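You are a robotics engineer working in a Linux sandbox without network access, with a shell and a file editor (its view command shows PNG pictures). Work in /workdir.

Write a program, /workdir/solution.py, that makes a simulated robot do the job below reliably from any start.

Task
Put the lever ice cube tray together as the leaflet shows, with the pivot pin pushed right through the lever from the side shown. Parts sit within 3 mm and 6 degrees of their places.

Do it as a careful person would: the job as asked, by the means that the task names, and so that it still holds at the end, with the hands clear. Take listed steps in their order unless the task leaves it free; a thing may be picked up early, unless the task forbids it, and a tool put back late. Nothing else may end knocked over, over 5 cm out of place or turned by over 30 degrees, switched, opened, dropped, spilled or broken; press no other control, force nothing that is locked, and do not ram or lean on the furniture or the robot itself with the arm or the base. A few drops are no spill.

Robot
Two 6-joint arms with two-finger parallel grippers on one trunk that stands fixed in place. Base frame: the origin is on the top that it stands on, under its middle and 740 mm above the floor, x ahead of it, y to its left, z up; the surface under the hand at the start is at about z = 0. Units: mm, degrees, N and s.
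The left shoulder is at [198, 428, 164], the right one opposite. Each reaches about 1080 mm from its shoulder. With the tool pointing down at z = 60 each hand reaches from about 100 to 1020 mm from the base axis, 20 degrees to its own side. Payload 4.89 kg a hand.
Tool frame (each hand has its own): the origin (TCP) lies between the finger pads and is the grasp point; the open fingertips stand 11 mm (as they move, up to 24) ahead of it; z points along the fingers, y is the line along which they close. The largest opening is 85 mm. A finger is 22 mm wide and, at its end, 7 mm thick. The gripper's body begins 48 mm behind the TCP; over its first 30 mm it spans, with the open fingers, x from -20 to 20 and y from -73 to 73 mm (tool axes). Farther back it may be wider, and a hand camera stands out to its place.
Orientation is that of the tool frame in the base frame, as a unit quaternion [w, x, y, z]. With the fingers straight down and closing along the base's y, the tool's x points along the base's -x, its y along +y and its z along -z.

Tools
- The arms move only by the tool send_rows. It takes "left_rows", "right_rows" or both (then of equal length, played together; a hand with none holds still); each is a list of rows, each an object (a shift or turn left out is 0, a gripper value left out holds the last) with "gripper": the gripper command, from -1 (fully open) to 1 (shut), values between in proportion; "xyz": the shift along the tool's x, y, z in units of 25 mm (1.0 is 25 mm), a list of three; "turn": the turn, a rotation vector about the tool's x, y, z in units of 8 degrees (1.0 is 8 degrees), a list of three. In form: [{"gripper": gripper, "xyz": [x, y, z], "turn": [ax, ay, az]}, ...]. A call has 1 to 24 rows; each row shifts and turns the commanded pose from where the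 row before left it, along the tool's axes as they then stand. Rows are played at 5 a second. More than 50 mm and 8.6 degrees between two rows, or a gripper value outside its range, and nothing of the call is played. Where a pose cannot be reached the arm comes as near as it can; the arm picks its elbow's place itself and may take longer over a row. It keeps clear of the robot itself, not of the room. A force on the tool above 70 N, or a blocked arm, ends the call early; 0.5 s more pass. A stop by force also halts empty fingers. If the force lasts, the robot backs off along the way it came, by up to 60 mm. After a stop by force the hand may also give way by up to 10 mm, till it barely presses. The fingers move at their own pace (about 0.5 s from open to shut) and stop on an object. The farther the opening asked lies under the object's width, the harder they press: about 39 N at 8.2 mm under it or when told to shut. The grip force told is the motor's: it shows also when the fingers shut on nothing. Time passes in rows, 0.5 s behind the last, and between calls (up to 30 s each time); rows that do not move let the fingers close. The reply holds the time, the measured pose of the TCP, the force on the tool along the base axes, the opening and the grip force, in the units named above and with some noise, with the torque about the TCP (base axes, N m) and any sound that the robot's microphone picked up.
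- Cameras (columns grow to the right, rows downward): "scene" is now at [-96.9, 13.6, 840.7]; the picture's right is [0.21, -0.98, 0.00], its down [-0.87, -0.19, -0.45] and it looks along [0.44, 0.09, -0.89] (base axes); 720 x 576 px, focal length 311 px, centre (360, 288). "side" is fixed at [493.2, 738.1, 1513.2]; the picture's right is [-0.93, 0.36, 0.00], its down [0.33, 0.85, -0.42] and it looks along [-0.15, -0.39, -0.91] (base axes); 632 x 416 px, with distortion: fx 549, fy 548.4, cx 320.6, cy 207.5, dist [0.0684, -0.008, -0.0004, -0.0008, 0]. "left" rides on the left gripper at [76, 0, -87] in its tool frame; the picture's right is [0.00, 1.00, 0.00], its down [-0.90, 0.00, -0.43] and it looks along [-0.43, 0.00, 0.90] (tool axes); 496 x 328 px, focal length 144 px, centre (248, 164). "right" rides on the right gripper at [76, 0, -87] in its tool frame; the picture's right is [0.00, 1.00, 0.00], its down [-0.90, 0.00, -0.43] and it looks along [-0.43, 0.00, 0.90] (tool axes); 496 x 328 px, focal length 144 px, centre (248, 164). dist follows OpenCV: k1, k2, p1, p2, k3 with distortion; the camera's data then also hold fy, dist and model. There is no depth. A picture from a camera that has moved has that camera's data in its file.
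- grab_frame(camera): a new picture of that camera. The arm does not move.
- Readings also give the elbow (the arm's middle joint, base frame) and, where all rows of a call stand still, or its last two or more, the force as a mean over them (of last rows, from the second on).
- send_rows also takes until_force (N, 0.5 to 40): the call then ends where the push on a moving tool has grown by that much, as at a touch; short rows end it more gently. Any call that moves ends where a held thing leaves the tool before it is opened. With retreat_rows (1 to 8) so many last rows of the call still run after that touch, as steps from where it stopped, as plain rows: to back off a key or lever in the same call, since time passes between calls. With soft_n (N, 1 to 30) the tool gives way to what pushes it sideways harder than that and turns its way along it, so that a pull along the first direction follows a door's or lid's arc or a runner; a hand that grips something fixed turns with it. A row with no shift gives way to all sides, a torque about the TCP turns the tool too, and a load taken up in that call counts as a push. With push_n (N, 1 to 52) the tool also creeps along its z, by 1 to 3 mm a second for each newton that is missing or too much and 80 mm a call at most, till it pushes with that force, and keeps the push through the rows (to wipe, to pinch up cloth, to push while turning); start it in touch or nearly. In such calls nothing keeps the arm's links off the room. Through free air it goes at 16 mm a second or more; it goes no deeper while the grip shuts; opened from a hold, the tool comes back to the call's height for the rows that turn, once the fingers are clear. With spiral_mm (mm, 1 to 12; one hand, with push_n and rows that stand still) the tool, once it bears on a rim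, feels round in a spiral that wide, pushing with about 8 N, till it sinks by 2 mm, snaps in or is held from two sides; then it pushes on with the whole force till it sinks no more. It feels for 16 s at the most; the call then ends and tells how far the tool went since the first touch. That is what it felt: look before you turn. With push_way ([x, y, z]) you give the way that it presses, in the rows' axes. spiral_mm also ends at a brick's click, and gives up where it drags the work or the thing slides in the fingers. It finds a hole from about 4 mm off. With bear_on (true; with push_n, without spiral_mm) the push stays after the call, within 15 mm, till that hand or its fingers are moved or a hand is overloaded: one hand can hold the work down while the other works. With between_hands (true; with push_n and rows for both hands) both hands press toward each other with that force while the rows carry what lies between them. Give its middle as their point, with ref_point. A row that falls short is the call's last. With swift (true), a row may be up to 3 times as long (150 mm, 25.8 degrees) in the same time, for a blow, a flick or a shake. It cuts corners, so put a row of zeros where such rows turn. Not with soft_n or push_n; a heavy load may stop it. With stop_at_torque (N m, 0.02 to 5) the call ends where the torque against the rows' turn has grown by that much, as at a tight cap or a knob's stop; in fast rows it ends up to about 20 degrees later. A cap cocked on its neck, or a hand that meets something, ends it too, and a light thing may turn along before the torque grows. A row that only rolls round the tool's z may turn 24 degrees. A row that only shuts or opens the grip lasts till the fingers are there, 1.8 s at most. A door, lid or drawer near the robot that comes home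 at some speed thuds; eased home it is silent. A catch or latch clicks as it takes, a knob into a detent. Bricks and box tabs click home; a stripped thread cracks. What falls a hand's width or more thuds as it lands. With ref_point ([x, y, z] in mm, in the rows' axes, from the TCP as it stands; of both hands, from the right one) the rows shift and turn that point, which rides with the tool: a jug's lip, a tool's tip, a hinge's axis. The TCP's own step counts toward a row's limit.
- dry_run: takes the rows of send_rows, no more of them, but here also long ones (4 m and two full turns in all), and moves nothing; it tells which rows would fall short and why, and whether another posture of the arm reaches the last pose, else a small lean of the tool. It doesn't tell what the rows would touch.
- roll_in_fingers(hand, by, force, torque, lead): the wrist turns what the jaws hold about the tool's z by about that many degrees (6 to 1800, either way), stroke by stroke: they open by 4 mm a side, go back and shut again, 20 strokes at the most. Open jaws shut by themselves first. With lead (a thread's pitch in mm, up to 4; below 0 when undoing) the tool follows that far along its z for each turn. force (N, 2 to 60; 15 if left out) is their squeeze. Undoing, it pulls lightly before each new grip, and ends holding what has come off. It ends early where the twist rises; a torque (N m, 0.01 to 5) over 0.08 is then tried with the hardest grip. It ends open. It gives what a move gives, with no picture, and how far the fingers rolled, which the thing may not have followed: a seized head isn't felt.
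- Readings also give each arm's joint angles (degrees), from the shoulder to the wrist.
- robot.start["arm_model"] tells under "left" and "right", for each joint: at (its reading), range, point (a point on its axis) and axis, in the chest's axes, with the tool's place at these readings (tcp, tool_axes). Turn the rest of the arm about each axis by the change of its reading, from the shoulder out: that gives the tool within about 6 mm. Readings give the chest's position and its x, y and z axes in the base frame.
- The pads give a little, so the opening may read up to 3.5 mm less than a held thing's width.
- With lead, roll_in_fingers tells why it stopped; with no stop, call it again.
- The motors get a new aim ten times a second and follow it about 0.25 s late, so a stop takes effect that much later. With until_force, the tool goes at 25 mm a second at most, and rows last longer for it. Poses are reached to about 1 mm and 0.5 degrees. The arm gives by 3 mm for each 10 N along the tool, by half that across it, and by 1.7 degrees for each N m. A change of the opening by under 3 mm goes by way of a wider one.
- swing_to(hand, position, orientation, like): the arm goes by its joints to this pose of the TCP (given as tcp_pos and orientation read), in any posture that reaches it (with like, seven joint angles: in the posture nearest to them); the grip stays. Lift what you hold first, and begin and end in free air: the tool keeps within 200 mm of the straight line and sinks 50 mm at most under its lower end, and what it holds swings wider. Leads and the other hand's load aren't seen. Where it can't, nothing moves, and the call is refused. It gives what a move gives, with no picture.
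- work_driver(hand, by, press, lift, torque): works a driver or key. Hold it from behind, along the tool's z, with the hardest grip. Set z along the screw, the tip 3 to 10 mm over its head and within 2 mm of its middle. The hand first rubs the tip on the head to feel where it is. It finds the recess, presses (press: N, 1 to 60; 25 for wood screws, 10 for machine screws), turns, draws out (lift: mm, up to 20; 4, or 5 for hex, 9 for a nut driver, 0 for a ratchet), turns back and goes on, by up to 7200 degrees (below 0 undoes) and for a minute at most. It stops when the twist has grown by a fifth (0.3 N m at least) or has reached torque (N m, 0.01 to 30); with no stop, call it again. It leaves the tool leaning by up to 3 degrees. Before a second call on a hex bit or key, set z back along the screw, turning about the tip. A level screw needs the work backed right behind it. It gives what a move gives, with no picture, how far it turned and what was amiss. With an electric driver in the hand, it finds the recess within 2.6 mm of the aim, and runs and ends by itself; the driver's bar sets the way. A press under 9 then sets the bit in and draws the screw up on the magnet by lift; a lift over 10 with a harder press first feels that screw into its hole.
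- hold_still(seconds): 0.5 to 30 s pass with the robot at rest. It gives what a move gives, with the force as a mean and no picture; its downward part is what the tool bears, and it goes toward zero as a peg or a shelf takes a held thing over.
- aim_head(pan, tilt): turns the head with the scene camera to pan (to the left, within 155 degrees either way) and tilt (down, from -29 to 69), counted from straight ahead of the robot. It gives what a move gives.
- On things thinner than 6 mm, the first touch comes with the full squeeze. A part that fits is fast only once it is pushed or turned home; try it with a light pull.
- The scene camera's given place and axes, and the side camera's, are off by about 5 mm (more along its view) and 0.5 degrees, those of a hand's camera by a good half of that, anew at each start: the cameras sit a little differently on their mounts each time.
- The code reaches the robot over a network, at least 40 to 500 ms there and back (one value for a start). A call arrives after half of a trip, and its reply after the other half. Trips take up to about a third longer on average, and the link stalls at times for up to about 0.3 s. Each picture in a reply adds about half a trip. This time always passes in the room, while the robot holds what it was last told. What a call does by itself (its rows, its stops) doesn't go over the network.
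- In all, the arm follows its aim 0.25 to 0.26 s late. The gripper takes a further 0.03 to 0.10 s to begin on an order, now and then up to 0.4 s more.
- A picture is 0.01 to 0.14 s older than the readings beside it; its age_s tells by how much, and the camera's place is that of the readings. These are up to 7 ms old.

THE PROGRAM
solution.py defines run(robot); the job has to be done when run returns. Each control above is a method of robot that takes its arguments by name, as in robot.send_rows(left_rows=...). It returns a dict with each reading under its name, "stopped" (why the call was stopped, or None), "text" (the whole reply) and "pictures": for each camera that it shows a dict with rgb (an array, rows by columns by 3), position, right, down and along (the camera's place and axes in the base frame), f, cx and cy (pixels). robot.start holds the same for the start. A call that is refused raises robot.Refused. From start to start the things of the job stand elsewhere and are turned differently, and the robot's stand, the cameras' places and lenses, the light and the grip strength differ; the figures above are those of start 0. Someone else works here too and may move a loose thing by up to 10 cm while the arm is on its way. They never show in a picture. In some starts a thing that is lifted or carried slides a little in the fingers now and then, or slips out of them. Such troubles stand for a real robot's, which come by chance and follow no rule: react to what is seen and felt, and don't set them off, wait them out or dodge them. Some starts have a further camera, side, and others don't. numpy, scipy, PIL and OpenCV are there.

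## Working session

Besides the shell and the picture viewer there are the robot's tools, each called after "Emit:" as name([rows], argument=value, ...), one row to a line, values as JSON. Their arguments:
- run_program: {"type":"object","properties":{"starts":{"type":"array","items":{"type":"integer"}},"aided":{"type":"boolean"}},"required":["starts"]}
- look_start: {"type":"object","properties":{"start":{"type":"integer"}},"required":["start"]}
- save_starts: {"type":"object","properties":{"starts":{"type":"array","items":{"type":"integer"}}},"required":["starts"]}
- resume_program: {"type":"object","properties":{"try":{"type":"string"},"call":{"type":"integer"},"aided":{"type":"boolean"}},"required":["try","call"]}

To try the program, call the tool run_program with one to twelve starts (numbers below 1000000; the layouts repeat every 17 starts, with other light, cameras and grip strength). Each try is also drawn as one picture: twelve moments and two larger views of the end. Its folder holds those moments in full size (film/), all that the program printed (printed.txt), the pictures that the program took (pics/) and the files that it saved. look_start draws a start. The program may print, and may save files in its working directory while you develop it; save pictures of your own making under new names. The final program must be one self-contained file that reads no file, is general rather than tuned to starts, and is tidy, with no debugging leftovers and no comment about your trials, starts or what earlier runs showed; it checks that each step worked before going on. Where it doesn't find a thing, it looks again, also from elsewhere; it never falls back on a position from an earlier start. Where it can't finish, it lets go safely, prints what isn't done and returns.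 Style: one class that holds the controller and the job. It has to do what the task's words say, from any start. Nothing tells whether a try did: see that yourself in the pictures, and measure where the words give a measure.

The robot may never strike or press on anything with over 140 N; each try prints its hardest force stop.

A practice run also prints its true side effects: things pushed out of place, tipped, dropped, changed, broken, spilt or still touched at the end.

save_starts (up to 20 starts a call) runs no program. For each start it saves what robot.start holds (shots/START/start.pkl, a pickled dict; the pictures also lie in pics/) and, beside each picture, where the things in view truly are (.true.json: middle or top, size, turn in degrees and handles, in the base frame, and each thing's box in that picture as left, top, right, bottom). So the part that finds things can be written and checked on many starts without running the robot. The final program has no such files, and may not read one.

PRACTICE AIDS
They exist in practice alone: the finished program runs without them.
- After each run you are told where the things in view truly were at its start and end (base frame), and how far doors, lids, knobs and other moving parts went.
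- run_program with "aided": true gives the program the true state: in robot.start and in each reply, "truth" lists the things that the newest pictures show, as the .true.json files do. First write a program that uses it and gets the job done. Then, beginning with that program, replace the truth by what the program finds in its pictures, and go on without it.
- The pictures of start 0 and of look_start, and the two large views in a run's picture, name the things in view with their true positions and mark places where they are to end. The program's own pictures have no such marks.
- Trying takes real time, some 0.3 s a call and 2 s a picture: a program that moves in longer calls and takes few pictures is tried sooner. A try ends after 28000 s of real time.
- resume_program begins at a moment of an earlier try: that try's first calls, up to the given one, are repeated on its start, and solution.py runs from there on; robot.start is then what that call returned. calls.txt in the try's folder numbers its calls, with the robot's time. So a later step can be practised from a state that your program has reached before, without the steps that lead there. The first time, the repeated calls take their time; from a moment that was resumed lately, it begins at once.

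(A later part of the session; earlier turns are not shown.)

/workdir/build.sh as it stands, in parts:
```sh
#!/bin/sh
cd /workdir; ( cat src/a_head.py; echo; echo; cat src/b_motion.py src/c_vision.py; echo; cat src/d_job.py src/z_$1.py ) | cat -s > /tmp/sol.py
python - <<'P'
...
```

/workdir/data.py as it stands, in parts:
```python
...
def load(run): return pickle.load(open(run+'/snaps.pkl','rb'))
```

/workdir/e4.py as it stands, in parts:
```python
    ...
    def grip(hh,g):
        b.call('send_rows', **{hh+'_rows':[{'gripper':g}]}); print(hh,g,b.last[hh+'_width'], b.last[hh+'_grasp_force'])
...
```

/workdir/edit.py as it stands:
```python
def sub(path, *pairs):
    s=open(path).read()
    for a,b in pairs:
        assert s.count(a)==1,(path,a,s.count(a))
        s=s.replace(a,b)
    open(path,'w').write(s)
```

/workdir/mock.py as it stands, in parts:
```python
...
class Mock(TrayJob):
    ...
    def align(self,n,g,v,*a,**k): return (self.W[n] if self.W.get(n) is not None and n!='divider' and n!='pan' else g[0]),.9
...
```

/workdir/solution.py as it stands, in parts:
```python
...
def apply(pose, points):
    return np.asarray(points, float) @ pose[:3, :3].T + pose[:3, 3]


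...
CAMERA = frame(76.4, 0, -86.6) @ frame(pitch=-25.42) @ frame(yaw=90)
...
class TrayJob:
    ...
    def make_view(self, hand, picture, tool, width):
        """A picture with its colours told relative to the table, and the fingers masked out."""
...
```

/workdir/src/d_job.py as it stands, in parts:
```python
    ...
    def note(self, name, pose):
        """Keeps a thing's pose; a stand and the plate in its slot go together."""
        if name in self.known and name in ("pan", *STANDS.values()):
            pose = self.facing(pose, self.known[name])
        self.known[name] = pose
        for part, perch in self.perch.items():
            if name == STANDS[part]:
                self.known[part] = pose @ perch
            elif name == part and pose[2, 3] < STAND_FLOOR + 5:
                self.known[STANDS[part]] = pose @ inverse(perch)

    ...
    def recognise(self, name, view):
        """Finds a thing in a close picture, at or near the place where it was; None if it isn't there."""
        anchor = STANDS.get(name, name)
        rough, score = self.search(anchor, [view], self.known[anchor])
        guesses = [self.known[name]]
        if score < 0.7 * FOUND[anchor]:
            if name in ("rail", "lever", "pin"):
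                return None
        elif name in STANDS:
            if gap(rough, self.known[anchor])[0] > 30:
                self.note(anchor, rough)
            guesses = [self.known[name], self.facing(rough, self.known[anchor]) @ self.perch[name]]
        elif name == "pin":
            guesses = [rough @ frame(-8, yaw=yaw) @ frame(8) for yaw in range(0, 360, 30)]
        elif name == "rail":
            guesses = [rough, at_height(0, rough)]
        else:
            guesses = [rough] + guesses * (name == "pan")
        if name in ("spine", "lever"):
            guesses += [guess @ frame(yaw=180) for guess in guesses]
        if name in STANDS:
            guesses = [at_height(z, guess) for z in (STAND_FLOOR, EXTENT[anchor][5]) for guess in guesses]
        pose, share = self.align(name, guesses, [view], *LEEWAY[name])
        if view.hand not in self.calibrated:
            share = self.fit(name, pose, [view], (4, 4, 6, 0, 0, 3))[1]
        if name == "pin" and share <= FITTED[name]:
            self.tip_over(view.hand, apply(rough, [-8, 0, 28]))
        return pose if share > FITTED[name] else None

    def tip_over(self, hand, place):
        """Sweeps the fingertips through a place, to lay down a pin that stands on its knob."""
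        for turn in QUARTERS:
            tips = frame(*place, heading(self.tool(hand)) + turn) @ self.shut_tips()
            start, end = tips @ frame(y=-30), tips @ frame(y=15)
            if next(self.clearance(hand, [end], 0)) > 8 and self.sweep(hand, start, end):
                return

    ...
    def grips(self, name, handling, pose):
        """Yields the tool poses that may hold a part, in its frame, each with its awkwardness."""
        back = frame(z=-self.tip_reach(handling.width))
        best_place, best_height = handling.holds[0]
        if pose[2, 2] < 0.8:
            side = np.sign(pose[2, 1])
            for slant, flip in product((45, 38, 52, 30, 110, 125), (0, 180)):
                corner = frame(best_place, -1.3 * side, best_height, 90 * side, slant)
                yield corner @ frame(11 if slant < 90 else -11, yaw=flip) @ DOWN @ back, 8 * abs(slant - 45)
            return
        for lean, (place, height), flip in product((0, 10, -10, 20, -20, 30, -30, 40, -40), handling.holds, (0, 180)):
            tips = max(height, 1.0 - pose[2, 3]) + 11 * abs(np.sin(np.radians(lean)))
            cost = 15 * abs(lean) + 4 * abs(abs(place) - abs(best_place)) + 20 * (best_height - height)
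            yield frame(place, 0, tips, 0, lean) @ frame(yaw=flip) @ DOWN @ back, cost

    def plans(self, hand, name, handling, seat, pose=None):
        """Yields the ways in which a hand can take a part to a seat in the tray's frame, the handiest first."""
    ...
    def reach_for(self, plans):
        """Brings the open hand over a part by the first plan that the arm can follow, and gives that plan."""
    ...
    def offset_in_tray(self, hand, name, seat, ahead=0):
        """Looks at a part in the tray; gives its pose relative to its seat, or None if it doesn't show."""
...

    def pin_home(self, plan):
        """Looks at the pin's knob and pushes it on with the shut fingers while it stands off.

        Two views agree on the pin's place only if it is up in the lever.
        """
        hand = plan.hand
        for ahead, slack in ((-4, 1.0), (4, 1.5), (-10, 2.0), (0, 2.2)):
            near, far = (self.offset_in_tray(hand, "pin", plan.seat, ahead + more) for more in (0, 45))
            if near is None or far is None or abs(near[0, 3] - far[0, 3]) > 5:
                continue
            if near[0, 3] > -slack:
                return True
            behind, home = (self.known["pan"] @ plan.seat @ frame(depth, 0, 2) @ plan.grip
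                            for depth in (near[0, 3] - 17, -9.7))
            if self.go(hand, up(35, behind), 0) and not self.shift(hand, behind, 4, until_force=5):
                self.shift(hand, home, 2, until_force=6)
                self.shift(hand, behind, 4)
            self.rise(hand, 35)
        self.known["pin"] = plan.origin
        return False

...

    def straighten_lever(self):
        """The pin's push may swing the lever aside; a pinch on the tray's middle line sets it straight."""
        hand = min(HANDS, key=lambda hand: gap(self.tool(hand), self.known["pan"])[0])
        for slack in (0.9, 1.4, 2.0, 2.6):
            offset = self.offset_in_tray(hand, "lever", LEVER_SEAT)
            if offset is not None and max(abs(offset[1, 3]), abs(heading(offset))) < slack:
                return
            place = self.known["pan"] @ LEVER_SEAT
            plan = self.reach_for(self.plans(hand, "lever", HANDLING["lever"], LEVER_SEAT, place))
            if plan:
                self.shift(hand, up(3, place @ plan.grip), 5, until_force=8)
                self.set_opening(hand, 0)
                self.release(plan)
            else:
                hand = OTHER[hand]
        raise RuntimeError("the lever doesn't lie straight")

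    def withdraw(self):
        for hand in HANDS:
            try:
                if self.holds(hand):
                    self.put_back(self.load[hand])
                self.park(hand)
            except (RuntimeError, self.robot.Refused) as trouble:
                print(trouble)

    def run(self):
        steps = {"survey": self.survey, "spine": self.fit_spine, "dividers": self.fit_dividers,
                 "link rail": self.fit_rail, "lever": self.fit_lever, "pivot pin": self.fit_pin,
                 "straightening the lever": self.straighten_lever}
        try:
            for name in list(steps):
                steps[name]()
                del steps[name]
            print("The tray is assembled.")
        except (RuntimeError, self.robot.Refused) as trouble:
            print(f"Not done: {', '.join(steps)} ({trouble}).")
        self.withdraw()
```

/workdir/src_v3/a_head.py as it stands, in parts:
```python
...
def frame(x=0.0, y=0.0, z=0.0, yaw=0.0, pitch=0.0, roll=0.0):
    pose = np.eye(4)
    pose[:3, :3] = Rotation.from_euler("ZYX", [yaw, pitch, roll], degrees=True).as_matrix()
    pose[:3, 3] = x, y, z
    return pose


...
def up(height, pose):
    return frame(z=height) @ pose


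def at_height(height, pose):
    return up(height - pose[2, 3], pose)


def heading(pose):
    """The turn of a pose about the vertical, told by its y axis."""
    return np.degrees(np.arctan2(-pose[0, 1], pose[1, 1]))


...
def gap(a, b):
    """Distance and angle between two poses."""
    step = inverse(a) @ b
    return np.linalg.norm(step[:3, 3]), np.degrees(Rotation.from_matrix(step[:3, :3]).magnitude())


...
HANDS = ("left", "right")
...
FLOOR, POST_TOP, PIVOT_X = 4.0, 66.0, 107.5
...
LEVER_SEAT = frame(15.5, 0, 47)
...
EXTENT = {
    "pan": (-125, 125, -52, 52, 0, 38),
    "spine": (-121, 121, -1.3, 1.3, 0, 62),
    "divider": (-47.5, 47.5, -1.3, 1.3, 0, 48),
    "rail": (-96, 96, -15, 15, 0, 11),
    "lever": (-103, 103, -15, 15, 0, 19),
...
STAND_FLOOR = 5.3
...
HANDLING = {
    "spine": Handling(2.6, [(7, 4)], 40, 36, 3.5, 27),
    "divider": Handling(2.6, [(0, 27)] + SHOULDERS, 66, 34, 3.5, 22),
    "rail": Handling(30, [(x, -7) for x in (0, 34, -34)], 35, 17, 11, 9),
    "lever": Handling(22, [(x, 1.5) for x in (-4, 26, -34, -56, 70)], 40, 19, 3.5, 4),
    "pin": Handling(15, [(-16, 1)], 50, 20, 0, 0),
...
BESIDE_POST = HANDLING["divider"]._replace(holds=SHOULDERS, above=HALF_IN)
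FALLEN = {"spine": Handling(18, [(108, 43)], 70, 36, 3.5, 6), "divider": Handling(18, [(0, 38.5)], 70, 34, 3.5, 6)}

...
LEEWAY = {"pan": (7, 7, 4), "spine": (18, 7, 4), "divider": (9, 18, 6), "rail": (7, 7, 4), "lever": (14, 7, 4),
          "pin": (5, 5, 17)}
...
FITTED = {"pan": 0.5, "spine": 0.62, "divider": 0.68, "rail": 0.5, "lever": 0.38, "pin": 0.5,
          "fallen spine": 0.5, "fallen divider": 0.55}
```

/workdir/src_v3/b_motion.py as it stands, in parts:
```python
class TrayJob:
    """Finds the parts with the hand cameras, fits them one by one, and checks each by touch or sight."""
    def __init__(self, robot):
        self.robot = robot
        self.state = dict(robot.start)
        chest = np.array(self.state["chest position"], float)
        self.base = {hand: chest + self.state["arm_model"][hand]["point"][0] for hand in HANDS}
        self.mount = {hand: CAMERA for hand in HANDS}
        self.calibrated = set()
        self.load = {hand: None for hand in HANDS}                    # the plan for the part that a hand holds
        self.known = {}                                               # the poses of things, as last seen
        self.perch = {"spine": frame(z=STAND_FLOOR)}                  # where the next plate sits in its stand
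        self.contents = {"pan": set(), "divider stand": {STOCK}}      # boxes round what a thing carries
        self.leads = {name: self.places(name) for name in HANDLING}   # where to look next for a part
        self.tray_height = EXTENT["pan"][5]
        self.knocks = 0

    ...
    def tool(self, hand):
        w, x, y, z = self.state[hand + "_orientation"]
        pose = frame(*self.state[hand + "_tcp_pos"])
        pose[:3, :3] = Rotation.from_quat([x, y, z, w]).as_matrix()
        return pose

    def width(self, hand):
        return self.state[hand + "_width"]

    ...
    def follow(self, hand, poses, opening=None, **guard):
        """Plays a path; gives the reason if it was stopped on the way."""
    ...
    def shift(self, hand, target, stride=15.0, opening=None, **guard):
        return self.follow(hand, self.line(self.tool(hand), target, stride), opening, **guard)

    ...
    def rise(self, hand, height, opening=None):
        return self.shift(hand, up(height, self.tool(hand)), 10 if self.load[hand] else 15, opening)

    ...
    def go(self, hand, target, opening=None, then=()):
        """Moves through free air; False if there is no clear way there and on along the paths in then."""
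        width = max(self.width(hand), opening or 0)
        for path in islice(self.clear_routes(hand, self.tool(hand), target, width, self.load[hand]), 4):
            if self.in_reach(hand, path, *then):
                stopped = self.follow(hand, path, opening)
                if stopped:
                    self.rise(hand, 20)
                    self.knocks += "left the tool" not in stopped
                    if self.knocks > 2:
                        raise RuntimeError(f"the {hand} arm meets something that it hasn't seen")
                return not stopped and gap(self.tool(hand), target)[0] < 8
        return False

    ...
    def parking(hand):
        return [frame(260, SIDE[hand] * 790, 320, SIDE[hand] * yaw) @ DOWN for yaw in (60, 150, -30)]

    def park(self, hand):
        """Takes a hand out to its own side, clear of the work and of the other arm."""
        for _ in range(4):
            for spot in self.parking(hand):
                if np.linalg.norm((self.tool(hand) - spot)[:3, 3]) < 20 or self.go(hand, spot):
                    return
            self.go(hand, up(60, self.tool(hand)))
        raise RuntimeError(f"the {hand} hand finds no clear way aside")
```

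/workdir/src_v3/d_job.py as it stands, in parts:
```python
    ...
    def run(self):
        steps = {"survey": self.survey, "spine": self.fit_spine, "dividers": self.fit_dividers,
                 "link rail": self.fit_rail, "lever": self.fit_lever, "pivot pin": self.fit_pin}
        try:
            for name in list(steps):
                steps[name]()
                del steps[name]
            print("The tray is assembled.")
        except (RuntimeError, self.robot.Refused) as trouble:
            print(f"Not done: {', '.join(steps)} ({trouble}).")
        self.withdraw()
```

View /workdir/v/a.png

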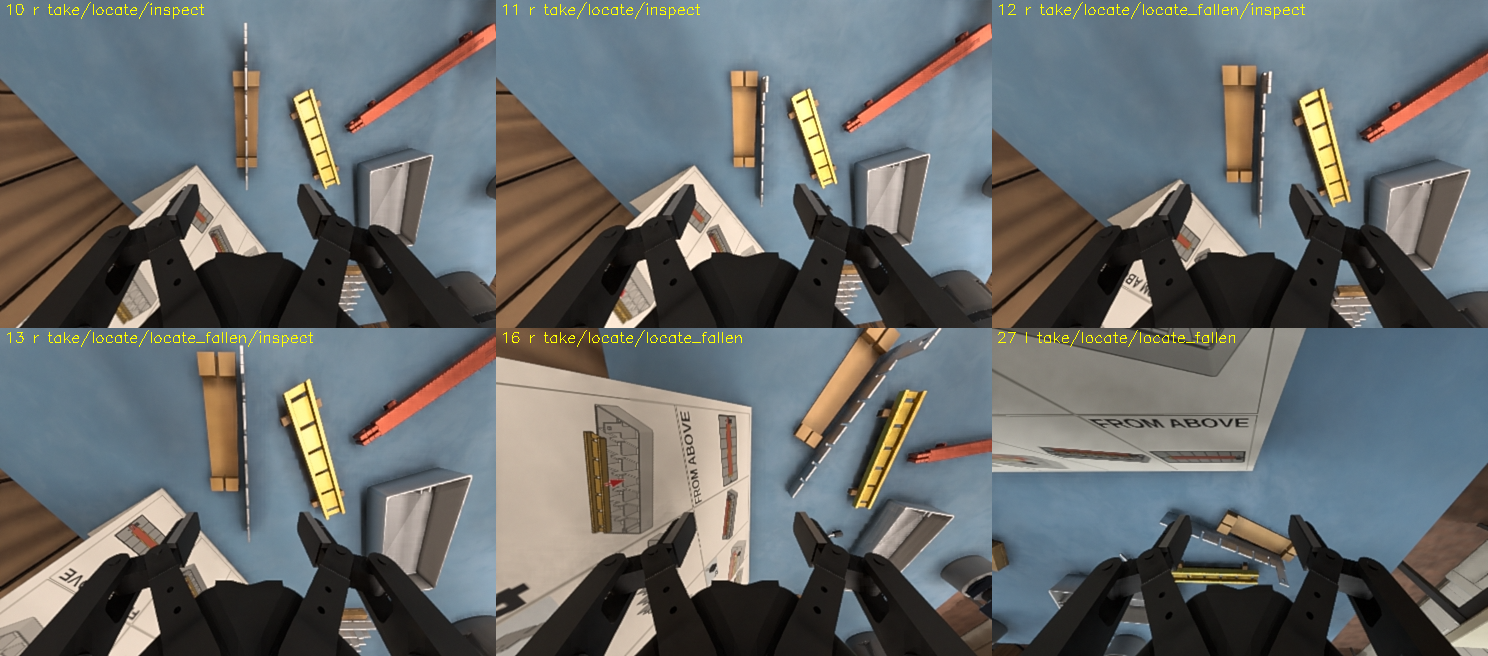

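```bash
cd /workdir; python3 - <<'P'
from edit import sub
s=open('src/d_job.py').read()
a=s.index('    def straighten_lever(self):'); b=s.index('    def withdraw(self):')
open('src/d_job.py','w').write(s[:a]+s[b:])
sub('src/d_job.py',
('''"pivot pin": self.fit_pin,
                 "straightening the lever": self.straighten_lever}''', '''"pivot pin": self.fit_pin}'''),
('''        if name == "pin":
            return self.pin_home(plan)
''',
'''        if name == "pin":
            straight, home = self.straighten_lever(hand), self.pin_home(plan)
            if home and not straight:
                raise RuntimeError("the pinned lever isn't seen to lie straight")
            return home
'''),
('''    def pin_home(self, plan):
''',
'''    def straighten_lever(self, hand):
        """Eases a lever that the pin has swung aside back with one finger; a pinch would shake the pin out."""
        for slack in (1.2, 1.8, 2.2, 2.6):
            offset = self.offset_in_tray(hand, "lever", LEVER_SEAT)
            if offset is None:
                continue
            if abs(offset[1, 3]) < slack:
                return True
            place = self.known["pan"] @ LEVER_SEAT
            plan = self.reach_for(self.plans(hand, "lever", LEVER_TAIL, LEVER_SEAT, place))
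            if plan:
                play = np.sign(offset[1, 3]) * (self.width(hand) - plan.width) / 2
                if not self.shift(hand, place @ plan.grip, 5, until_force=5):
                    self.shift(hand, place @ frame(y=-play) @ plan.grip, 1, until_force=4)
                    self.shift(hand, place @ plan.grip, 3)
                self.rise(hand, 40)
        return False

    def pin_home(self, plan):
'''),
('''            elif name == part and pose[2, 3] < STAND_FLOOR + 5:''', '''            elif name == part and abs(pose[2, 3] - STAND_FLOOR) < 3:'''),
('''            guesses = [at_height(z, guess) for z in (STAND_FLOOR, EXTENT[anchor][5]) for guess in guesses]
        pose, share = self.align(name, guesses, [view], *LEEWAY[name])
''',
'''            guesses = [at_height(z if guess[2, 3] > 2 else 0, guess)
                       for z in (STAND_FLOOR, EXTENT[anchor][5]) for guess in guesses]
        pose, share = self.align(name, guesses, [view], *LEEWAY[name])
        if name == "spine" and share <= FITTED[name]:
            pose, share = self.spine_on_edge(view)
'''),
('''    def tip_over(self, hand, place):
''',
'''    def spine_on_edge(self, view):
        """Looks for a spine that stands on the table beside its stand: first its line, then its place on it."""
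        beside = [self.known["spine stand"] @ frame(y=y) for y in (-70, -40, 40, 70)]
        line, _ = self.align("spine", beside, [view], 1, 18, 14)
        return self.align("spine", [line, line @ frame(yaw=180)], [view], 90, 4, 3)

    def tip_over(self, hand, place):
'''),
('''        for lean, (place, height), flip in product((0, 10, -10, 20, -20, 30, -30, 40, -40), handling.holds, (0, 180)):
            tips = max(height, 1.0 - pose[2, 3]) + 11''',
'''        ground = EXTENT["spine stand"][5] if name == "spine" and pose[2, 3] < 2 else 0
        for lean, (place, height), flip in product((0, 10, -10, 20, -20, 30, -30, 40, -40), handling.holds, (0, 180)):
            tips = max(height, ground + 1.0 - pose[2, 3]) + 11'''),
)
sub('src/a_head.py',
('''FALLEN = {''', '''LEVER_TAIL = HANDLING["lever"]._replace(holds=[(-56, 4.5), (-34, 4.5)])
FALLEN = {'''))
sub('src/b_motion.py',
('''        self.known = {}   ''', '''        self.trail = {hand: [] for hand in HANDS}                     # the poses that a hand has set out from
        self.known = {}   '''),
('''                stopped = self.follow(hand, path, opening)
''', '''                self.trail[hand].append(self.tool(hand))
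                stopped = self.follow(hand, path, opening)
'''),
('''        """Takes a hand out to its own side, clear of the work and of the other arm."""
        for _ in range(4):
            for spot in self.parking(hand):
                if np.linalg.norm((self.tool(hand) - spot)[:3, 3]) < 20 or self.go(hand, spot):
                    return
            self.go(hand, up(60, self.tool(hand)))
''',
'''        """Takes a hand out to its own side, clear of the other arm; if need be, by the way that it came."""
        for retreat in (self.tool(hand), up(60, self.tool(hand)), *self.trail[hand][:-9:-1]):
            if gap(self.tool(hand), retreat)[0] < 5 or self.go(hand, retreat):
                for spot in self.parking(hand):
                    if gap(self.tool(hand), spot)[0] < 20 or self.go(hand, spot):
                        return
'''))
P
grep -n "class TrayJob" src/*.py | head -3; grep -n "trail" src/{a_head,b_motion}.py; awk 'length>120' src/{a_head,b_motion,c_vision,d_job}.py; ./build.sh final; timeout 180 python3 mock.py 7 | tail -2
cat > dbg144.py <<'P'
import pickle, time, numpy as np, solution as S
from solution import *
np.set_printoptions(precision=1,suppress=True,linewidth=200)
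snaps=pickle.load(open('runs/032_start144/snaps.pkl','rb'))
class R: start=pickle.load(open('shots/8/start.pkl','rb'))
for i in (11,12,13):
    s=snaps[i]; j=TrayJob(R); j.known=dict(snaps[11]['known']); j.mount[s['hand']]=s['mount']; j.calibrated={'left','right'}
    v=j.make_view(s['hand'],s['pic'],s['tool'],s['width']); t=time.time()
    p,sh=j.spine_on_edge(v); print(i,p[:3,3],heading(p),sh,time.time()-t,[(t['centre'],t['yaw']) for t in s['truth'] if 'slotted' in t['name']])
    p=j.recognise('spine',v); j.note('spine',p); print(p[:3,3],j.known['spine stand'][:3,3]); p=j.recognise('spine',v); print(p[:3,3])
    for pl in islice(j.plans('right','spine',HANDLING['spine'],frame(z=FLOOR)),2): print(pl.grip[:3,3],pl.opening)
P
python3 dbg144.py
```

```text
src/b_motion.py:1:class TrayJob:
src/b_motion.py:12:        self.trail = {hand: [] for hand in HANDS}                     # the poses that a hand has set out from
src/b_motion.py:267:                self.trail[hand].append(self.tool(hand))
src/b_motion.py:283:        for retreat in (self.tool(hand), up(60, self.tool(hand)), *self.trail[hand][:-9:-1]):
1452 solution.py
The tray is assembled.
7 sim 454 cpu 22 rspi@7 ldiv10@0 ldiv10@0 ldiv10@0 ldiv10@0 ldiv10@0 ldiv@21 rrai10@-34 rlev10@26 rpin@-16 {}
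11 [ 477.1 -275.4    0. ] -110.41612040030944 0.8913289975882301 1.5047900676727295 [([477.0, -275.0, 31.0], -111.0)]
[ 477.1 -275.4    0. ] [ 488.4 -332.3    0. ]
[ 477.1 -275.4    0. ]
[ 7.  -0.  40.9] 26.6
[ 7.   0.  40.9] 26.6
12 [ 477.  -275.3    0. ] -110.37767993037315 0.8821703854000018 1.4574790000915527 [([477.0, -275.0, 31.0], -111.0)]
[ 477.  -275.3    0. ] [ 488.4 -332.3    0. ]
[ 477.  -275.3    0. ]
[ 7.  -0.  40.9] 26.6
[ 7.   0.  40.9] 26.6
13 [ 477.1 -275.4    0. ] -110.44350686089287 0.8857438873099118 1.436255931854248 [([477.0, -275.0, 31.0], -111.0)]
[ 477.1 -275.4    0. ] [ 488.4 -332.3    0. ]
[ 477.1 -275.4    0. ]
[ 7.  -0.  40.9] 26.6
[ 7.   0.  40.9] 26.6
```

```bash
cd /workdir; cat > fp.py <<'P'
import pickle, glob, time, numpy as np
from solution import *
np.set_printoptions(precision=1,suppress=True,linewidth=200)
class R: start=pickle.load(open('shots/8/start.pkl','rb'))
n=0
for f in sorted(glob.glob('runs/*/snaps.pkl')):
    try: snaps=pickle.load(open(f,'rb'))
    except Exception: continue
    c=0; empty=0
    for i,s in enumerate(snaps):
        if not isinstance(s,dict) or not s.get('truth') or 'known' not in s or 'spine stand' not in s['known']: continue
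        T=[t for t in s['truth'] if 'slotted' in t['name']]
        st=s['known']['spine stand']
        cam=apply(s['tool'],CAMERA[:3,3])
        if np.linalg.norm(cam[:2]-st[:2,3])>110 or cam[2]>330: continue
        fallen=T and T[0]['tilt']>20
        gone=not T or np.linalg.norm(np.array(T[0]['centre'][:2])-st[:2,3])>150
        if not(fallen and c<2 or gone and not empty and n<60): continue
        c+=bool(fallen); empty+=gone; n+=1
        j=TrayJob(R); j.known=dict(s['known']); j.mount[s['hand']]=s['mount']
        v=j.make_view(s['hand'],s['pic'],s['tool'],s['width'])
        p,sh=j.spine_on_edge(v); print(f[5:-10],i,'fallen' if fallen else 'gone',f'{sh:.2f}',T and T[0]['tilt'],flush=True)
P
timeout 560 python3 fp.py | sort -k4 -n -r | head -30
```

```text
017_start9 12 fallen 0.74 108
018_start13 80 gone 0.66 0
022_start47 30 gone 0.65 0
016_start14 30 gone 0.64 0
016_start13 30 gone 0.63 0
014_start6 12 gone 0.62 0
032_start145 30 gone 0.61 0
030_start115 30 gone 0.61 0
023_start64 31 gone 0.61 0
017_start9 54 gone 0.61 0
023_start70 30 gone 0.60 0
017_start9 11 fallen 0.60 108
017_start8 11 fallen 0.60 106
016_start4 30 gone 0.60 0
032_start133 34 gone 0.59 0
030_start116 36 gone 0.59 0
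022_start53 30 gone 0.59 0
018_start16 36 gone 0.59 0
015_start9 31 gone 0.58 0
022_start55 30 gone 0.57 0
019_start43 31 gone 0.57 0
017_start8 12 fallen 0.57 106
032_start55 30 gone 0.56 0
030_start128 30 gone 0.56 0
019_start38 30 gone 0.56 0
022_start50 30 gone 0.55 0
022_start48 31 gone 0.55 0
016_start16 30 gone 0.55 0
015_start4 30 gone 0.55 0
022_start43 49 gone 0.54 0
```

```bash
cd /workdir; grep -h "align spine" runs/0{19,22,23,30,32}_*/log.txt | awk '{print $4}' | sort -n | tr '\n' ' '; python3 - <<'P'
from edit import sub
sub('src/d_job.py',
('''            pose, share = self.spine_on_edge(view)
''','''            return self.spine_on_edge(view)
'''),
('''        return self.align("spine", [line, line @ frame(yaw=180)], [view], 90, 4, 3)
''','''        pose, share = self.align("spine", [line, line @ frame(yaw=180)], [view], 90, 4, 3)
        return pose if share > FITTED["spine on edge"] else None
'''))
sub('src/a_head.py',('''          "fallen spine": 0.5, "fallen divider": 0.55}''','''          "spine on edge": 0.77, "fallen spine": 0.5, "fallen divider": 0.55}'''))
P
./build.sh debug
```

```text
0.13 0.15 0.16 0.16 0.17 0.17 0.81 0.83 0.83 0.84 0.84 0.86 0.87 0.87 0.87 0.87 0.87 0.87 0.87 0.88 0.88 0.88 0.88 0.88 0.88 0.89 0.89 0.89 0.89 0.89 0.89 0.89 0.89 0.89 0.89 0.90 0.90 0.90 0.90 0.90 0.90 0.90 0.90 0.90 0.90 0.90 0.91 0.91 0.91 0.91 0.91 0.91 0.91 0.92 0.92 0.92 0.92 0.92 0.92 0.92 0.92 0.92 0.92 0.93 0.93 0.93 0.93 0.93 0.94 1594 solution.py
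```

Emit:
run_program(starts=[144,133,136,55,147,148,149,150,151,152,153,154], aided=true)

```text
start 144: the program ran to its end; ended at 612 s after 350 calls; force stops 0; side effects: none; picture: runs/033_start144/film.png
truly, at the start (base frame, mm): ice cube pan middle [267.0, -46.0, 19.0], turned -93.0 degrees; slotted spine middle [489.0, -332.0, 36.0], turned -113.0 degrees; divider middle [449.0, 394.0, 29.0], turned -110.0 degrees; divider middle [435.0, 355.0, 29.0], turned -110.0 degrees; divider middle [421.0, 315.0, 29.0], turned -110.0 degrees; divider middle [407.0, 276.0, 29.0], turned -110.0 degrees; divider middle [392.0, 236.0, 29.0], turned -110.0 degrees; divider middle [378.0, 197.0, 29.0], turned -110.0 degrees; link rail middle [381.0, -249.0, 18.0], turned -85.0 degrees; lever middle [226.0, -288.0, 10.0], turned 18.0 degrees; pivot pin middle [394.0, -71.0, 7.0], turned -66.0 degrees; leaflet middle [682.0, -76.0, 133.0], turned -82.0 degrees; divider stand middle [414.0, 296.0, 9.0], turned -110.0 degrees; rail rest middle [381.0, -249.0, 6.0], turned -85.0 degrees; spine stand middle [489.0, -332.0, 8.0], turned -113.0 degrees
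truly, at the end (base frame, mm): ice cube pan middle [266.0, -47.0, 19.0], turned -92.0 degrees; slotted spine middle [267.0, -47.0, 35.0], turned -92.0 degrees; divider middle [263.0, -132.0, 28.0], turned -92.0 degrees; divider middle [264.0, -98.0, 28.0], turned -92.0 degrees; divider middle [266.0, -64.0, 28.0], turned -92.0 degrees; divider middle [267.0, -30.0, 28.0], turned -92.0 degrees; divider middle [268.0, 4.0, 28.0], turned -92.0 degrees; divider middle [270.0, 38.0, 28.0], turned -92.0 degrees; link rail middle [265.0, -48.0, 42.0], turned -92.0 degrees; lever middle [266.0, -62.0, 57.0], turned -92.0 degrees; pivot pin middle [257.0, -154.0, 58.0], turned -95.0 degrees
['The tray is assembled.\n']

start 133: the program ran to its end; ended at 617 s after 398 calls; force stops 0; side effects: none; picture: runs/033_start133/film.png
truly, at the start (base frame, mm): ice cube pan middle [251.0, 18.0, 19.0], turned -98.0 degrees; slotted spine middle [332.0, -325.0, 36.0], turned -102.0 degrees; divider middle [266.0, 460.0, 29.0], turned -62.0 degrees; divider middle [285.0, 423.0, 29.0], turned -62.0 degrees; divider middle [304.0, 386.0, 29.0], turned -62.0 degrees; divider middle [324.0, 348.0, 29.0], turned -62.0 degrees; divider middle [343.0, 311.0, 29.0], turned -62.0 degrees; divider middle [363.0, 274.0, 29.0], turned -62.0 degrees; link rail middle [235.0, -284.0, 18.0], turned -96.0 degrees; lever middle [47.0, -212.0, 10.0], turned 32.0 degrees; pivot pin middle [391.0, 19.0, 7.0], turned -102.0 degrees; leaflet middle [587.0, 122.0, 133.0], turned -76.0 degrees; divider stand middle [314.0, 367.0, 9.0], turned -62.0 degrees
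truly, at the end (base frame, mm): ice cube pan middle [253.0, 17.0, 19.0], turned -98.0 degrees; slotted spine middle [253.0, 17.0, 35.0], turned -98.0 degrees; divider middle [241.0, -67.0, 28.0], turned -98.0 degrees; divider middle [246.0, -34.0, 28.0], turned -98.0 degrees; divider middle [251.0, 0.0, 28.0], turned -98.0 degrees; divider middle [255.0, 34.0, 28.0], turned -99.0 degrees; divider middle [260.0, 67.0, 28.0], turned -99.0 degrees; divider middle [265.0, 101.0, 28.0], turned -98.0 degrees; link rail middle [254.0, 16.0, 42.0], turned -98.0 degrees; lever middle [250.0, 1.0, 57.0], turned -98.0 degrees; pivot pin middle [233.0, -90.0, 58.0], turned -96.0 degrees
['The tray is assembled.\n']

start 136: the program ran to its end; ended at 545 s after 353 calls; force stops 0; side effects: none; picture: runs/033_start136/film.png
truly, at the start (base frame, mm): ice cube pan middle [280.0, 109.0, 19.0], turned 66.0 degrees; slotted spine middle [504.0, -207.0, 36.0], turned -117.0 degrees; divider middle [311.0, 530.0, 29.0], turned -59.0 degrees; divider middle [332.0, 494.0, 29.0], turned -59.0 degrees; divider middle [354.0, 458.0, 29.0], turned -59.0 degrees; divider middle [375.0, 422.0, 29.0], turned -59.0 degrees; divider middle [397.0, 386.0, 29.0], turned -59.0 degrees; divider middle [418.0, 350.0, 29.0], turned -59.0 degrees; link rail middle [282.0, -216.0, 18.0], turned -97.0 degrees; lever middle [143.0, -196.0, 10.0], turned 136.0 degrees; pivot pin middle [444.0, -24.0, 7.0], turned -107.0 degrees; leaflet middle [603.0, 229.0, 133.0], turned -93.0 degrees; spine stand middle [504.0, -207.0, 8.0], turned -117.0 degrees; rail rest middle [282.0, -216.0, 6.0], turned -97.0 degrees
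truly, at the end (base frame, mm): ice cube pan middle [278.0, 109.0, 19.0], turned 66.0 degrees; slotted spine middle [278.0, 108.0, 35.0], turned -114.0 degrees; divider middle [244.0, 30.0, 28.0], turned -114.0 degrees; divider middle [257.0, 61.0, 28.0], turned -114.0 degrees; divider middle [271.0, 93.0, 28.0], turned -114.0 degrees; divider middle [285.0, 124.0, 28.0], turned -114.0 degrees; divider middle [298.0, 155.0, 28.0], turned -114.0 degrees; divider middle [312.0, 186.0, 28.0], turned -114.0 degrees; link rail middle [278.0, 108.0, 42.0], turned -113.0 degrees; lever middle [270.0, 94.0, 57.0], turned -112.0 degrees; pivot pin middle [232.0, 10.0, 58.0], turned -113.0 degrees
['The tray is assembled.\n']

start 55: the program ran to its end; ended at 535 s after 337 calls; force stops 0; side effects: none; picture: runs/033_start55/film.png
truly, at the start (base frame, mm): ice cube pan middle [241.0, -33.0, 19.0], turned 107.0 degrees; slotted spine middle [467.0, -288.0, 36.0], turned -90.0 degrees; divider middle [312.0, 356.0, 29.0], turned -116.0 degrees; divider middle [293.0, 319.0, 29.0], turned -116.0 degrees; divider middle [275.0, 281.0, 29.0], turned -116.0 degrees; divider middle [256.0, 243.0, 29.0], turned -116.0 degrees; divider middle [237.0, 205.0, 29.0], turned -116.0 degrees; divider middle [219.0, 168.0, 29.0], turned -116.0 degrees; link rail middle [384.0, -313.0, 18.0], turned -88.0 degrees; lever middle [303.0, -335.0, 10.0], turned -81.0 degrees; pivot pin middle [286.0, -198.0, 7.0], turned -95.0 degrees; leaflet middle [662.0, -72.0, 133.0], turned -95.0 degrees; divider stand middle [265.0, 262.0, 9.0], turned -116.0 degrees; spine stand middle [467.0, -288.0, 8.0], turned -90.0 degrees; rail rest middle [384.0, -313.0,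 6.0], turned -88.0 degrees
truly, at the end (base frame, mm): ice cube pan middle [242.0, -34.0, 19.0], turned 107.0 degrees; slotted spine middle [242.0, -34.0, 35.0], turned -73.0 degrees; divider middle [267.0, -115.0, 28.0], turned 107.0 degrees; divider middle [257.0, -82.0, 28.0], turned 107.0 degrees; divider middle [247.0, -50.0, 28.0], turned 107.0 degrees; divider middle [237.0, -17.0, 28.0], turned -73.0 degrees; divider middle [227.0, 15.0, 28.0], turned -73.0 degrees; divider middle [217.0, 47.0, 28.0], turned -73.0 degrees; link rail middle [243.0, -34.0, 42.0], turned -73.0 degrees; lever middle [247.0, -49.0, 57.0], turned -73.0 degrees; pivot pin middle [271.0, -138.0, 58.0], turned -73.0 degrees
['The tray is assembled.\n']

start 147: the program ran to its end; ended at 571 s after 370 calls; force stops 0; side effects: none; picture: runs/033_start147/film.png
truly, at the start (base frame, mm): ice cube pan middle [196.0, -126.0, 19.0], turned -72.0 degrees; slotted spine middle [486.0, -424.0, 36.0], turned -94.0 degrees; divider middle [452.0, 298.0, 29.0], turned -119.0 degrees; divider middle [432.0, 261.0, 29.0], turned -119.0 degrees; divider middle [412.0, 225.0, 29.0], turned -119.0 degrees; divider middle [391.0, 188.0, 29.0], turned -119.0 degrees; divider middle [371.0, 151.0, 29.0], turned -119.0 degrees; divider middle [351.0, 114.0, 29.0], turned -119.0 degrees; link rail middle [384.0, -354.0, 18.0], turned -101.0 degrees; lever middle [260.0, -394.0, 10.0], turned -74.0 degrees; pivot pin middle [457.0, -126.0, 7.0], turned -89.0 degrees; leaflet middle [670.0, -233.0, 133.0], turned -103.0 degrees; spine stand middle [486.0, -424.0, 8.0], turned -94.0 degrees; divider stand middle [402.0, 206.0, 9.0], turned -119.0 degrees; rail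 rest middle [384.0, -354.0, 6.0], turned -101.0 degrees
truly, at the end (base frame, mm): ice cube pan middle [195.0, -126.0, 19.0], turned -72.0 degrees; slotted spine middle [194.0, -126.0, 35.0], turned 108.0 degrees; divider middle [168.0, -45.0, 28.0], turned 107.0 degrees; divider middle [179.0, -78.0, 28.0], turned 108.0 degrees; divider middle [189.0, -110.0, 28.0], turned 108.0 degrees; divider middle [200.0, -143.0, 28.0], turned 108.0 degrees; divider middle [211.0, -175.0, 28.0], turned -72.0 degrees; divider middle [221.0, -207.0, 28.0], turned -72.0 degrees; link rail middle [194.0, -126.0, 42.0], turned -72.0 degrees; lever middle [189.0, -111.0, 57.0], turned 109.0 degrees; pivot pin middle [163.0, -23.0, 58.0], turned 107.0 degrees
['The tray is assembled.\n']

start 148: the program ran to its end; ended at 677 s after 444 calls; force stops 0; side effects: none; picture: runs/033_start148/film.png
truly, at the start (base frame, mm): ice cube pan middle [224.0, 4.0, 19.0], turned -89.0 degrees; slotted spine middle [398.0, -301.0, 36.0], turned -72.0 degrees; divider middle [241.0, 434.0, 29.0], turned -80.0 degrees; divider middle [248.0, 393.0, 29.0], turned -80.0 degrees; divider middle [255.0, 351.0, 29.0], turned -80.0 degrees; divider middle [262.0, 310.0, 29.0], turned -80.0 degrees; divider middle [269.0, 269.0, 29.0], turned -80.0 degrees; divider middle [276.0, 227.0, 29.0], turned -80.0 degrees; link rail middle [218.0, -297.0, 18.0], turned -112.0 degrees; lever middle [-8.0, -258.0, 10.0], turned -22.0 degrees; pivot pin middle [323.0, -17.0, 7.0], turned -100.0 degrees; leaflet middle [591.0, -6.0, 133.0], turned -88.0 degrees; spine stand middle [398.0, -301.0, 8.0], turned -72.0 degrees
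truly, at the end (base frame, mm): ice cube pan middle [223.0, 1.0, 19.0], turned -89.0 degrees; slotted spine middle [223.0, 1.0, 35.0], turned -89.0 degrees; divider middle [223.0, -84.0, 28.0], turned -90.0 degrees; divider middle [223.0, -50.0, 28.0], turned 90.0 degrees; divider middle [223.0, -16.0, 28.0], turned -89.0 degrees; divider middle [223.0, 18.0, 28.0], turned -90.0 degrees; divider middle [222.0, 52.0, 28.0], turned -90.0 degrees; divider middle [222.0, 86.0, 28.0], turned -90.0 degrees; link rail middle [223.0, 2.0, 42.0], turned -90.0 degrees; lever middle [222.0, -15.0, 57.0], turned -88.0 degrees; pivot pin middle [221.0, -106.0, 58.0], turned -91.0 degrees
['The tray is assembled.\n']

start 149: the program ran to its end; ended at 659 s after 371 calls; force stops 0; side effects: none; picture: runs/033_start149/film.png
truly, at the start (base frame, mm): ice cube pan middle [253.0, -10.0, 19.0], turned 60.0 degrees; slotted spine middle [455.0, -297.0, 36.0], turned -89.0 degrees; divider middle [226.0, 437.0, 29.0], turned -65.0 degrees; divider middle [244.0, 399.0, 29.0], turned -65.0 degrees; divider middle [263.0, 361.0, 29.0], turned -65.0 degrees; divider middle [281.0, 323.0, 29.0], turned -65.0 degrees; divider middle [299.0, 285.0, 29.0], turned -65.0 degrees; divider middle [317.0, 247.0, 29.0], turned -65.0 degrees; link rail middle [383.0, -278.0, 18.0], turned -96.0 degrees; lever middle [163.0, -261.0, 10.0], turned -21.0 degrees; pivot pin middle [447.0, -91.0, 7.0], turned -62.0 degrees; leaflet middle [651.0, -7.0, 133.0], turned -104.0 degrees; spine stand middle [455.0, -297.0, 8.0], turned -89.0 degrees; rail rest middle [383.0, -278.0, 6.0], turned -96.0 degrees
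truly, at the end (base frame, mm): ice cube pan middle [254.0, -11.0, 19.0], turned 60.0 degrees; slotted spine middle [254.0, -12.0, 35.0], turned -120.0 degrees; divider middle [211.0, -85.0, 28.0], turned -120.0 degrees; divider middle [228.0, -55.0, 28.0], turned -120.0 degrees; divider middle [245.0, -26.0, 28.0], turned -120.0 degrees; divider middle [262.0, 3.0, 28.0], turned -120.0 degrees; divider middle [279.0, 33.0, 28.0], turned -120.0 degrees; divider middle [296.0, 62.0, 28.0], turned -120.0 degrees; link rail middle [253.0, -11.0, 42.0], turned -120.0 degrees; lever middle [246.0, -26.0, 57.0], turned -120.0 degrees; pivot pin middle [197.0, -103.0, 58.0], turned -121.0 degrees
['The tray is assembled.\n']

start 150: the program ran to its end; ended at 782 s after 452 calls; force stops 0; side effects: none; picture: runs/033_start150/film.png
truly, at the start (base frame, mm): ice cube pan middle [251.0, 18.0, 19.0], turned -98.0 degrees; slotted spine middle [332.0, -325.0, 36.0], turned -102.0 degrees; divider middle [266.0, 460.0, 29.0], turned -62.0 degrees; divider middle [285.0, 423.0, 29.0], turned -62.0 degrees; divider middle [304.0, 386.0, 29.0], turned -62.0 degrees; divider middle [324.0, 348.0, 29.0], turned -62.0 degrees; divider middle [343.0, 311.0, 29.0], turned -62.0 degrees; divider middle [363.0, 274.0, 29.0], turned -62.0 degrees; link rail middle [235.0, -284.0, 18.0], turned -96.0 degrees; lever middle [47.0, -212.0, 10.0], turned 32.0 degrees; pivot pin middle [391.0, 19.0, 7.0], turned -102.0 degrees; leaflet middle [587.0, 122.0, 133.0], turned -76.0 degrees
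truly, at the end (base frame, mm): ice cube pan middle [251.0, 16.0, 19.0], turned -97.0 degrees; slotted spine middle [251.0, 15.0, 35.0], turned -97.0 degrees; divider middle [240.0, -69.0, 28.0], turned -97.0 degrees; divider middle [244.0, -35.0, 28.0], turned -97.0 degrees; divider middle [249.0, -2.0, 28.0], turned -97.0 degrees; divider middle [253.0, 32.0, 28.0], turned -97.0 degrees; divider middle [257.0, 66.0, 28.0], turned -97.0 degrees; divider middle [261.0, 100.0, 28.0], turned -97.0 degrees; link rail middle [250.0, 15.0, 42.0], turned -97.0 degrees; lever middle [249.0, -1.0, 57.0], turned -97.0 degrees; pivot pin middle [235.0, -91.0, 58.0], turned -97.0 degrees
['The tray is assembled.\n']

start 151: the program ran to its end; ended at 606 s after 376 calls; force stops 0; side effects: none; picture: runs/033_start151/film.png
truly, at the start (base frame, mm): ice cube pan middle [195.0, 63.0, 19.0], turned 9.0 degrees; slotted spine middle [384.0, -104.0, 36.0], turned -95.0 degrees; divider middle [365.0, 552.0, 29.0], turned -110.0 degrees; divider middle [351.0, 513.0, 29.0], turned -110.0 degrees; divider middle [336.0, 473.0, 29.0], turned -110.0 degrees; divider middle [322.0, 434.0, 29.0], turned -110.0 degrees; divider middle [308.0, 395.0, 29.0], turned -110.0 degrees; divider middle [293.0, 355.0, 29.0], turned -110.0 degrees; link rail middle [261.0, -131.0, 18.0], turned -73.0 degrees; lever middle [50.0, -151.0, 10.0], turned 37.0 degrees; pivot pin middle [364.0, 171.0, 7.0], turned -65.0 degrees; leaflet middle [574.0, 222.0, 133.0], turned -74.0 degrees; spine stand middle [384.0, -104.0, 8.0], turned -95.0 degrees; rail rest middle [261.0, -131.0, 6.0], turned -73.0 degrees
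truly, at the end (base frame, mm): ice cube pan middle [196.0, 64.0, 19.0], turned 9.0 degrees; slotted spine middle [196.0, 64.0, 35.0], turned 9.0 degrees; divider middle [280.0, 76.0, 28.0], turned -171.0 degrees; divider middle [246.0, 71.0, 28.0], turned -171.0 degrees; divider middle [213.0, 66.0, 28.0], turned -171.0 degrees; divider middle [179.0, 61.0, 28.0], turned -171.0 degrees; divider middle [145.0, 56.0, 28.0], turned -171.0 degrees; divider middle [112.0, 51.0, 28.0], turned 9.0 degrees; link rail middle [196.0, 63.0, 42.0], turned 9.0 degrees; lever middle [211.0, 66.0, 57.0], turned 10.0 degrees; pivot pin middle [303.0, 78.0, 58.0], turned 9.0 degrees
['The tray is assembled.\n']

start 152: the program ran to its end; ended at 497 s after 353 calls; force stops 0; side effects: none; picture: runs/033_start152/film.png
truly, at the start (base frame, mm): ice cube pan middle [280.0, -66.0, 19.0], turned -169.0 degrees; slotted spine middle [458.0, -396.0, 36.0], turned -86.0 degrees; divider middle [293.0, 268.0, 29.0], turned -75.0 degrees; divider middle [304.0, 227.0, 29.0], turned -75.0 degrees; divider middle [316.0, 187.0, 29.0], turned -75.0 degrees; divider middle [327.0, 146.0, 29.0], turned -75.0 degrees; divider middle [338.0, 106.0, 29.0], turned -75.0 degrees; divider middle [349.0, 65.0, 29.0], turned -75.0 degrees; link rail middle [375.0, -356.0, 18.0], turned -93.0 degrees; lever middle [228.0, -357.0, 10.0], turned -71.0 degrees; pivot pin middle [313.0, -244.0, 7.0], turned -93.0 degrees; leaflet middle [670.0, -121.0, 133.0], turned -87.0 degrees; spine stand middle [458.0, -396.0, 8.0], turned -86.0 degrees; rail rest middle [375.0, -356.0, 6.0], turned -93.0 degrees; divider stand middle [321.0, 167.0, 9.0], turned -75.0 degrees
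truly, at the end (base frame, mm): ice cube pan middle [279.0, -65.0, 19.0], turned -169.0 degrees; slotted spine middle [278.0, -65.0, 35.0], turned 11.0 degrees; divider middle [362.0, -49.0, 28.0], turned -169.0 degrees; divider middle [328.0, -56.0, 28.0], turned -169.0 degrees; divider middle [295.0, -62.0, 28.0], turned -169.0 degrees; divider middle [261.0, -69.0, 28.0], turned -169.0 degrees; divider middle [228.0, -75.0, 28.0], turned -169.0 degrees; divider middle [195.0, -82.0, 28.0], turned -169.0 degrees; link rail middle [278.0, -66.0, 42.0], turned 11.0 degrees; lever middle [293.0, -63.0, 57.0], turned 12.0 degrees; pivot pin middle [384.0, -48.0, 58.0], turned 10.0 degrees
['The tray is assembled.\n']

start 153: the program ran to its end; ended at 679 s after 369 calls; force stops 0; side effects: none; picture: runs/033_start153/film.png
truly, at the start (base frame, mm): ice cube pan middle [280.0, 109.0, 19.0], turned 66.0 degrees; slotted spine middle [504.0, -207.0, 36.0], turned -117.0 degrees; divider middle [311.0, 530.0, 29.0], turned -59.0 degrees; divider middle [332.0, 494.0, 29.0], turned -59.0 degrees; divider middle [354.0, 458.0, 29.0], turned -59.0 degrees; divider middle [375.0, 422.0, 29.0], turned -59.0 degrees; divider middle [397.0, 386.0, 29.0], turned -59.0 degrees; divider middle [418.0, 350.0, 29.0], turned -59.0 degrees; link rail middle [282.0, -216.0, 18.0], turned -97.0 degrees; lever middle [143.0, -196.0, 10.0], turned 136.0 degrees; pivot pin middle [444.0, -24.0, 7.0], turned -107.0 degrees; leaflet middle [603.0, 229.0, 133.0], turned -93.0 degrees; spine stand middle [504.0, -207.0, 8.0], turned -117.0 degrees; rail rest middle [282.0, -216.0, 6.0], turned -97.0 degrees
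truly, at the end (base frame, mm): ice cube pan middle [279.0, 107.0, 19.0], turned 66.0 degrees; slotted spine middle [279.0, 106.0, 35.0], turned -114.0 degrees; divider middle [244.0, 29.0, 28.0], turned -114.0 degrees; divider middle [258.0, 60.0, 28.0], turned -114.0 degrees; divider middle [272.0, 91.0, 28.0], turned -114.0 degrees; divider middle [285.0, 122.0, 28.0], turned -114.0 degrees; divider middle [299.0, 153.0, 28.0], turned -114.0 degrees; divider middle [313.0, 184.0, 28.0], turned -114.0 degrees; link rail middle [278.0, 108.0, 42.0], turned -114.0 degrees; lever middle [273.0, 92.0, 57.0], turned -113.0 degrees; pivot pin middle [234.0, 9.0, 58.0], turned -115.0 degrees
['The tray is assembled.\n']

start 154: the program ran to its end; ended at 665 s after 390 calls; force stops 0; side effects: none; picture: runs/033_start154/film.png
truly, at the start (base frame, mm): ice cube pan middle [231.0, 40.0, 19.0], turned -49.0 degrees; slotted spine middle [435.0, -297.0, 36.0], turned -77.0 degrees; divider middle [282.0, 437.0, 29.0], turned -118.0 degrees; divider middle [263.0, 400.0, 29.0], turned -118.0 degrees; divider middle [243.0, 363.0, 29.0], turned -118.0 degrees; divider middle [224.0, 326.0, 29.0], turned -118.0 degrees; divider middle [204.0, 288.0, 29.0], turned -118.0 degrees; divider middle [185.0, 251.0, 29.0], turned -118.0 degrees; link rail middle [301.0, -212.0, 18.0], turned -77.0 degrees; lever middle [144.0, -189.0, 10.0], turned 134.0 degrees; pivot pin middle [451.0, 12.0, 7.0], turned -77.0 degrees; leaflet middle [595.0, -62.0, 133.0], turned -90.0 degrees; rail rest middle [301.0, -212.0, 6.0], turned -77.0 degrees
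truly, at the end (base frame, mm): ice cube pan middle [233.0, 41.0, 19.0], turned -48.0 degrees; slotted spine middle [232.0, 41.0, 35.0], turned 132.0 degrees; divider middle [176.0, 105.0, 28.0], turned 132.0 degrees; divider middle [199.0, 79.0, 28.0], turned 132.0 degrees; divider middle [221.0, 54.0, 28.0], turned 132.0 degrees; divider middle [244.0, 29.0, 28.0], turned 132.0 degrees; divider middle [266.0, 3.0, 28.0], turned 132.0 degrees; divider middle [289.0, -22.0, 28.0], turned 131.0 degrees; link rail middle [232.0, 42.0, 42.0], turned -48.0 degrees; lever middle [222.0, 53.0, 57.0], turned 132.0 degrees; pivot pin middle [163.0, 123.0, 58.0], turned 129.0 degrees
['The tray is assembled.\n']
```

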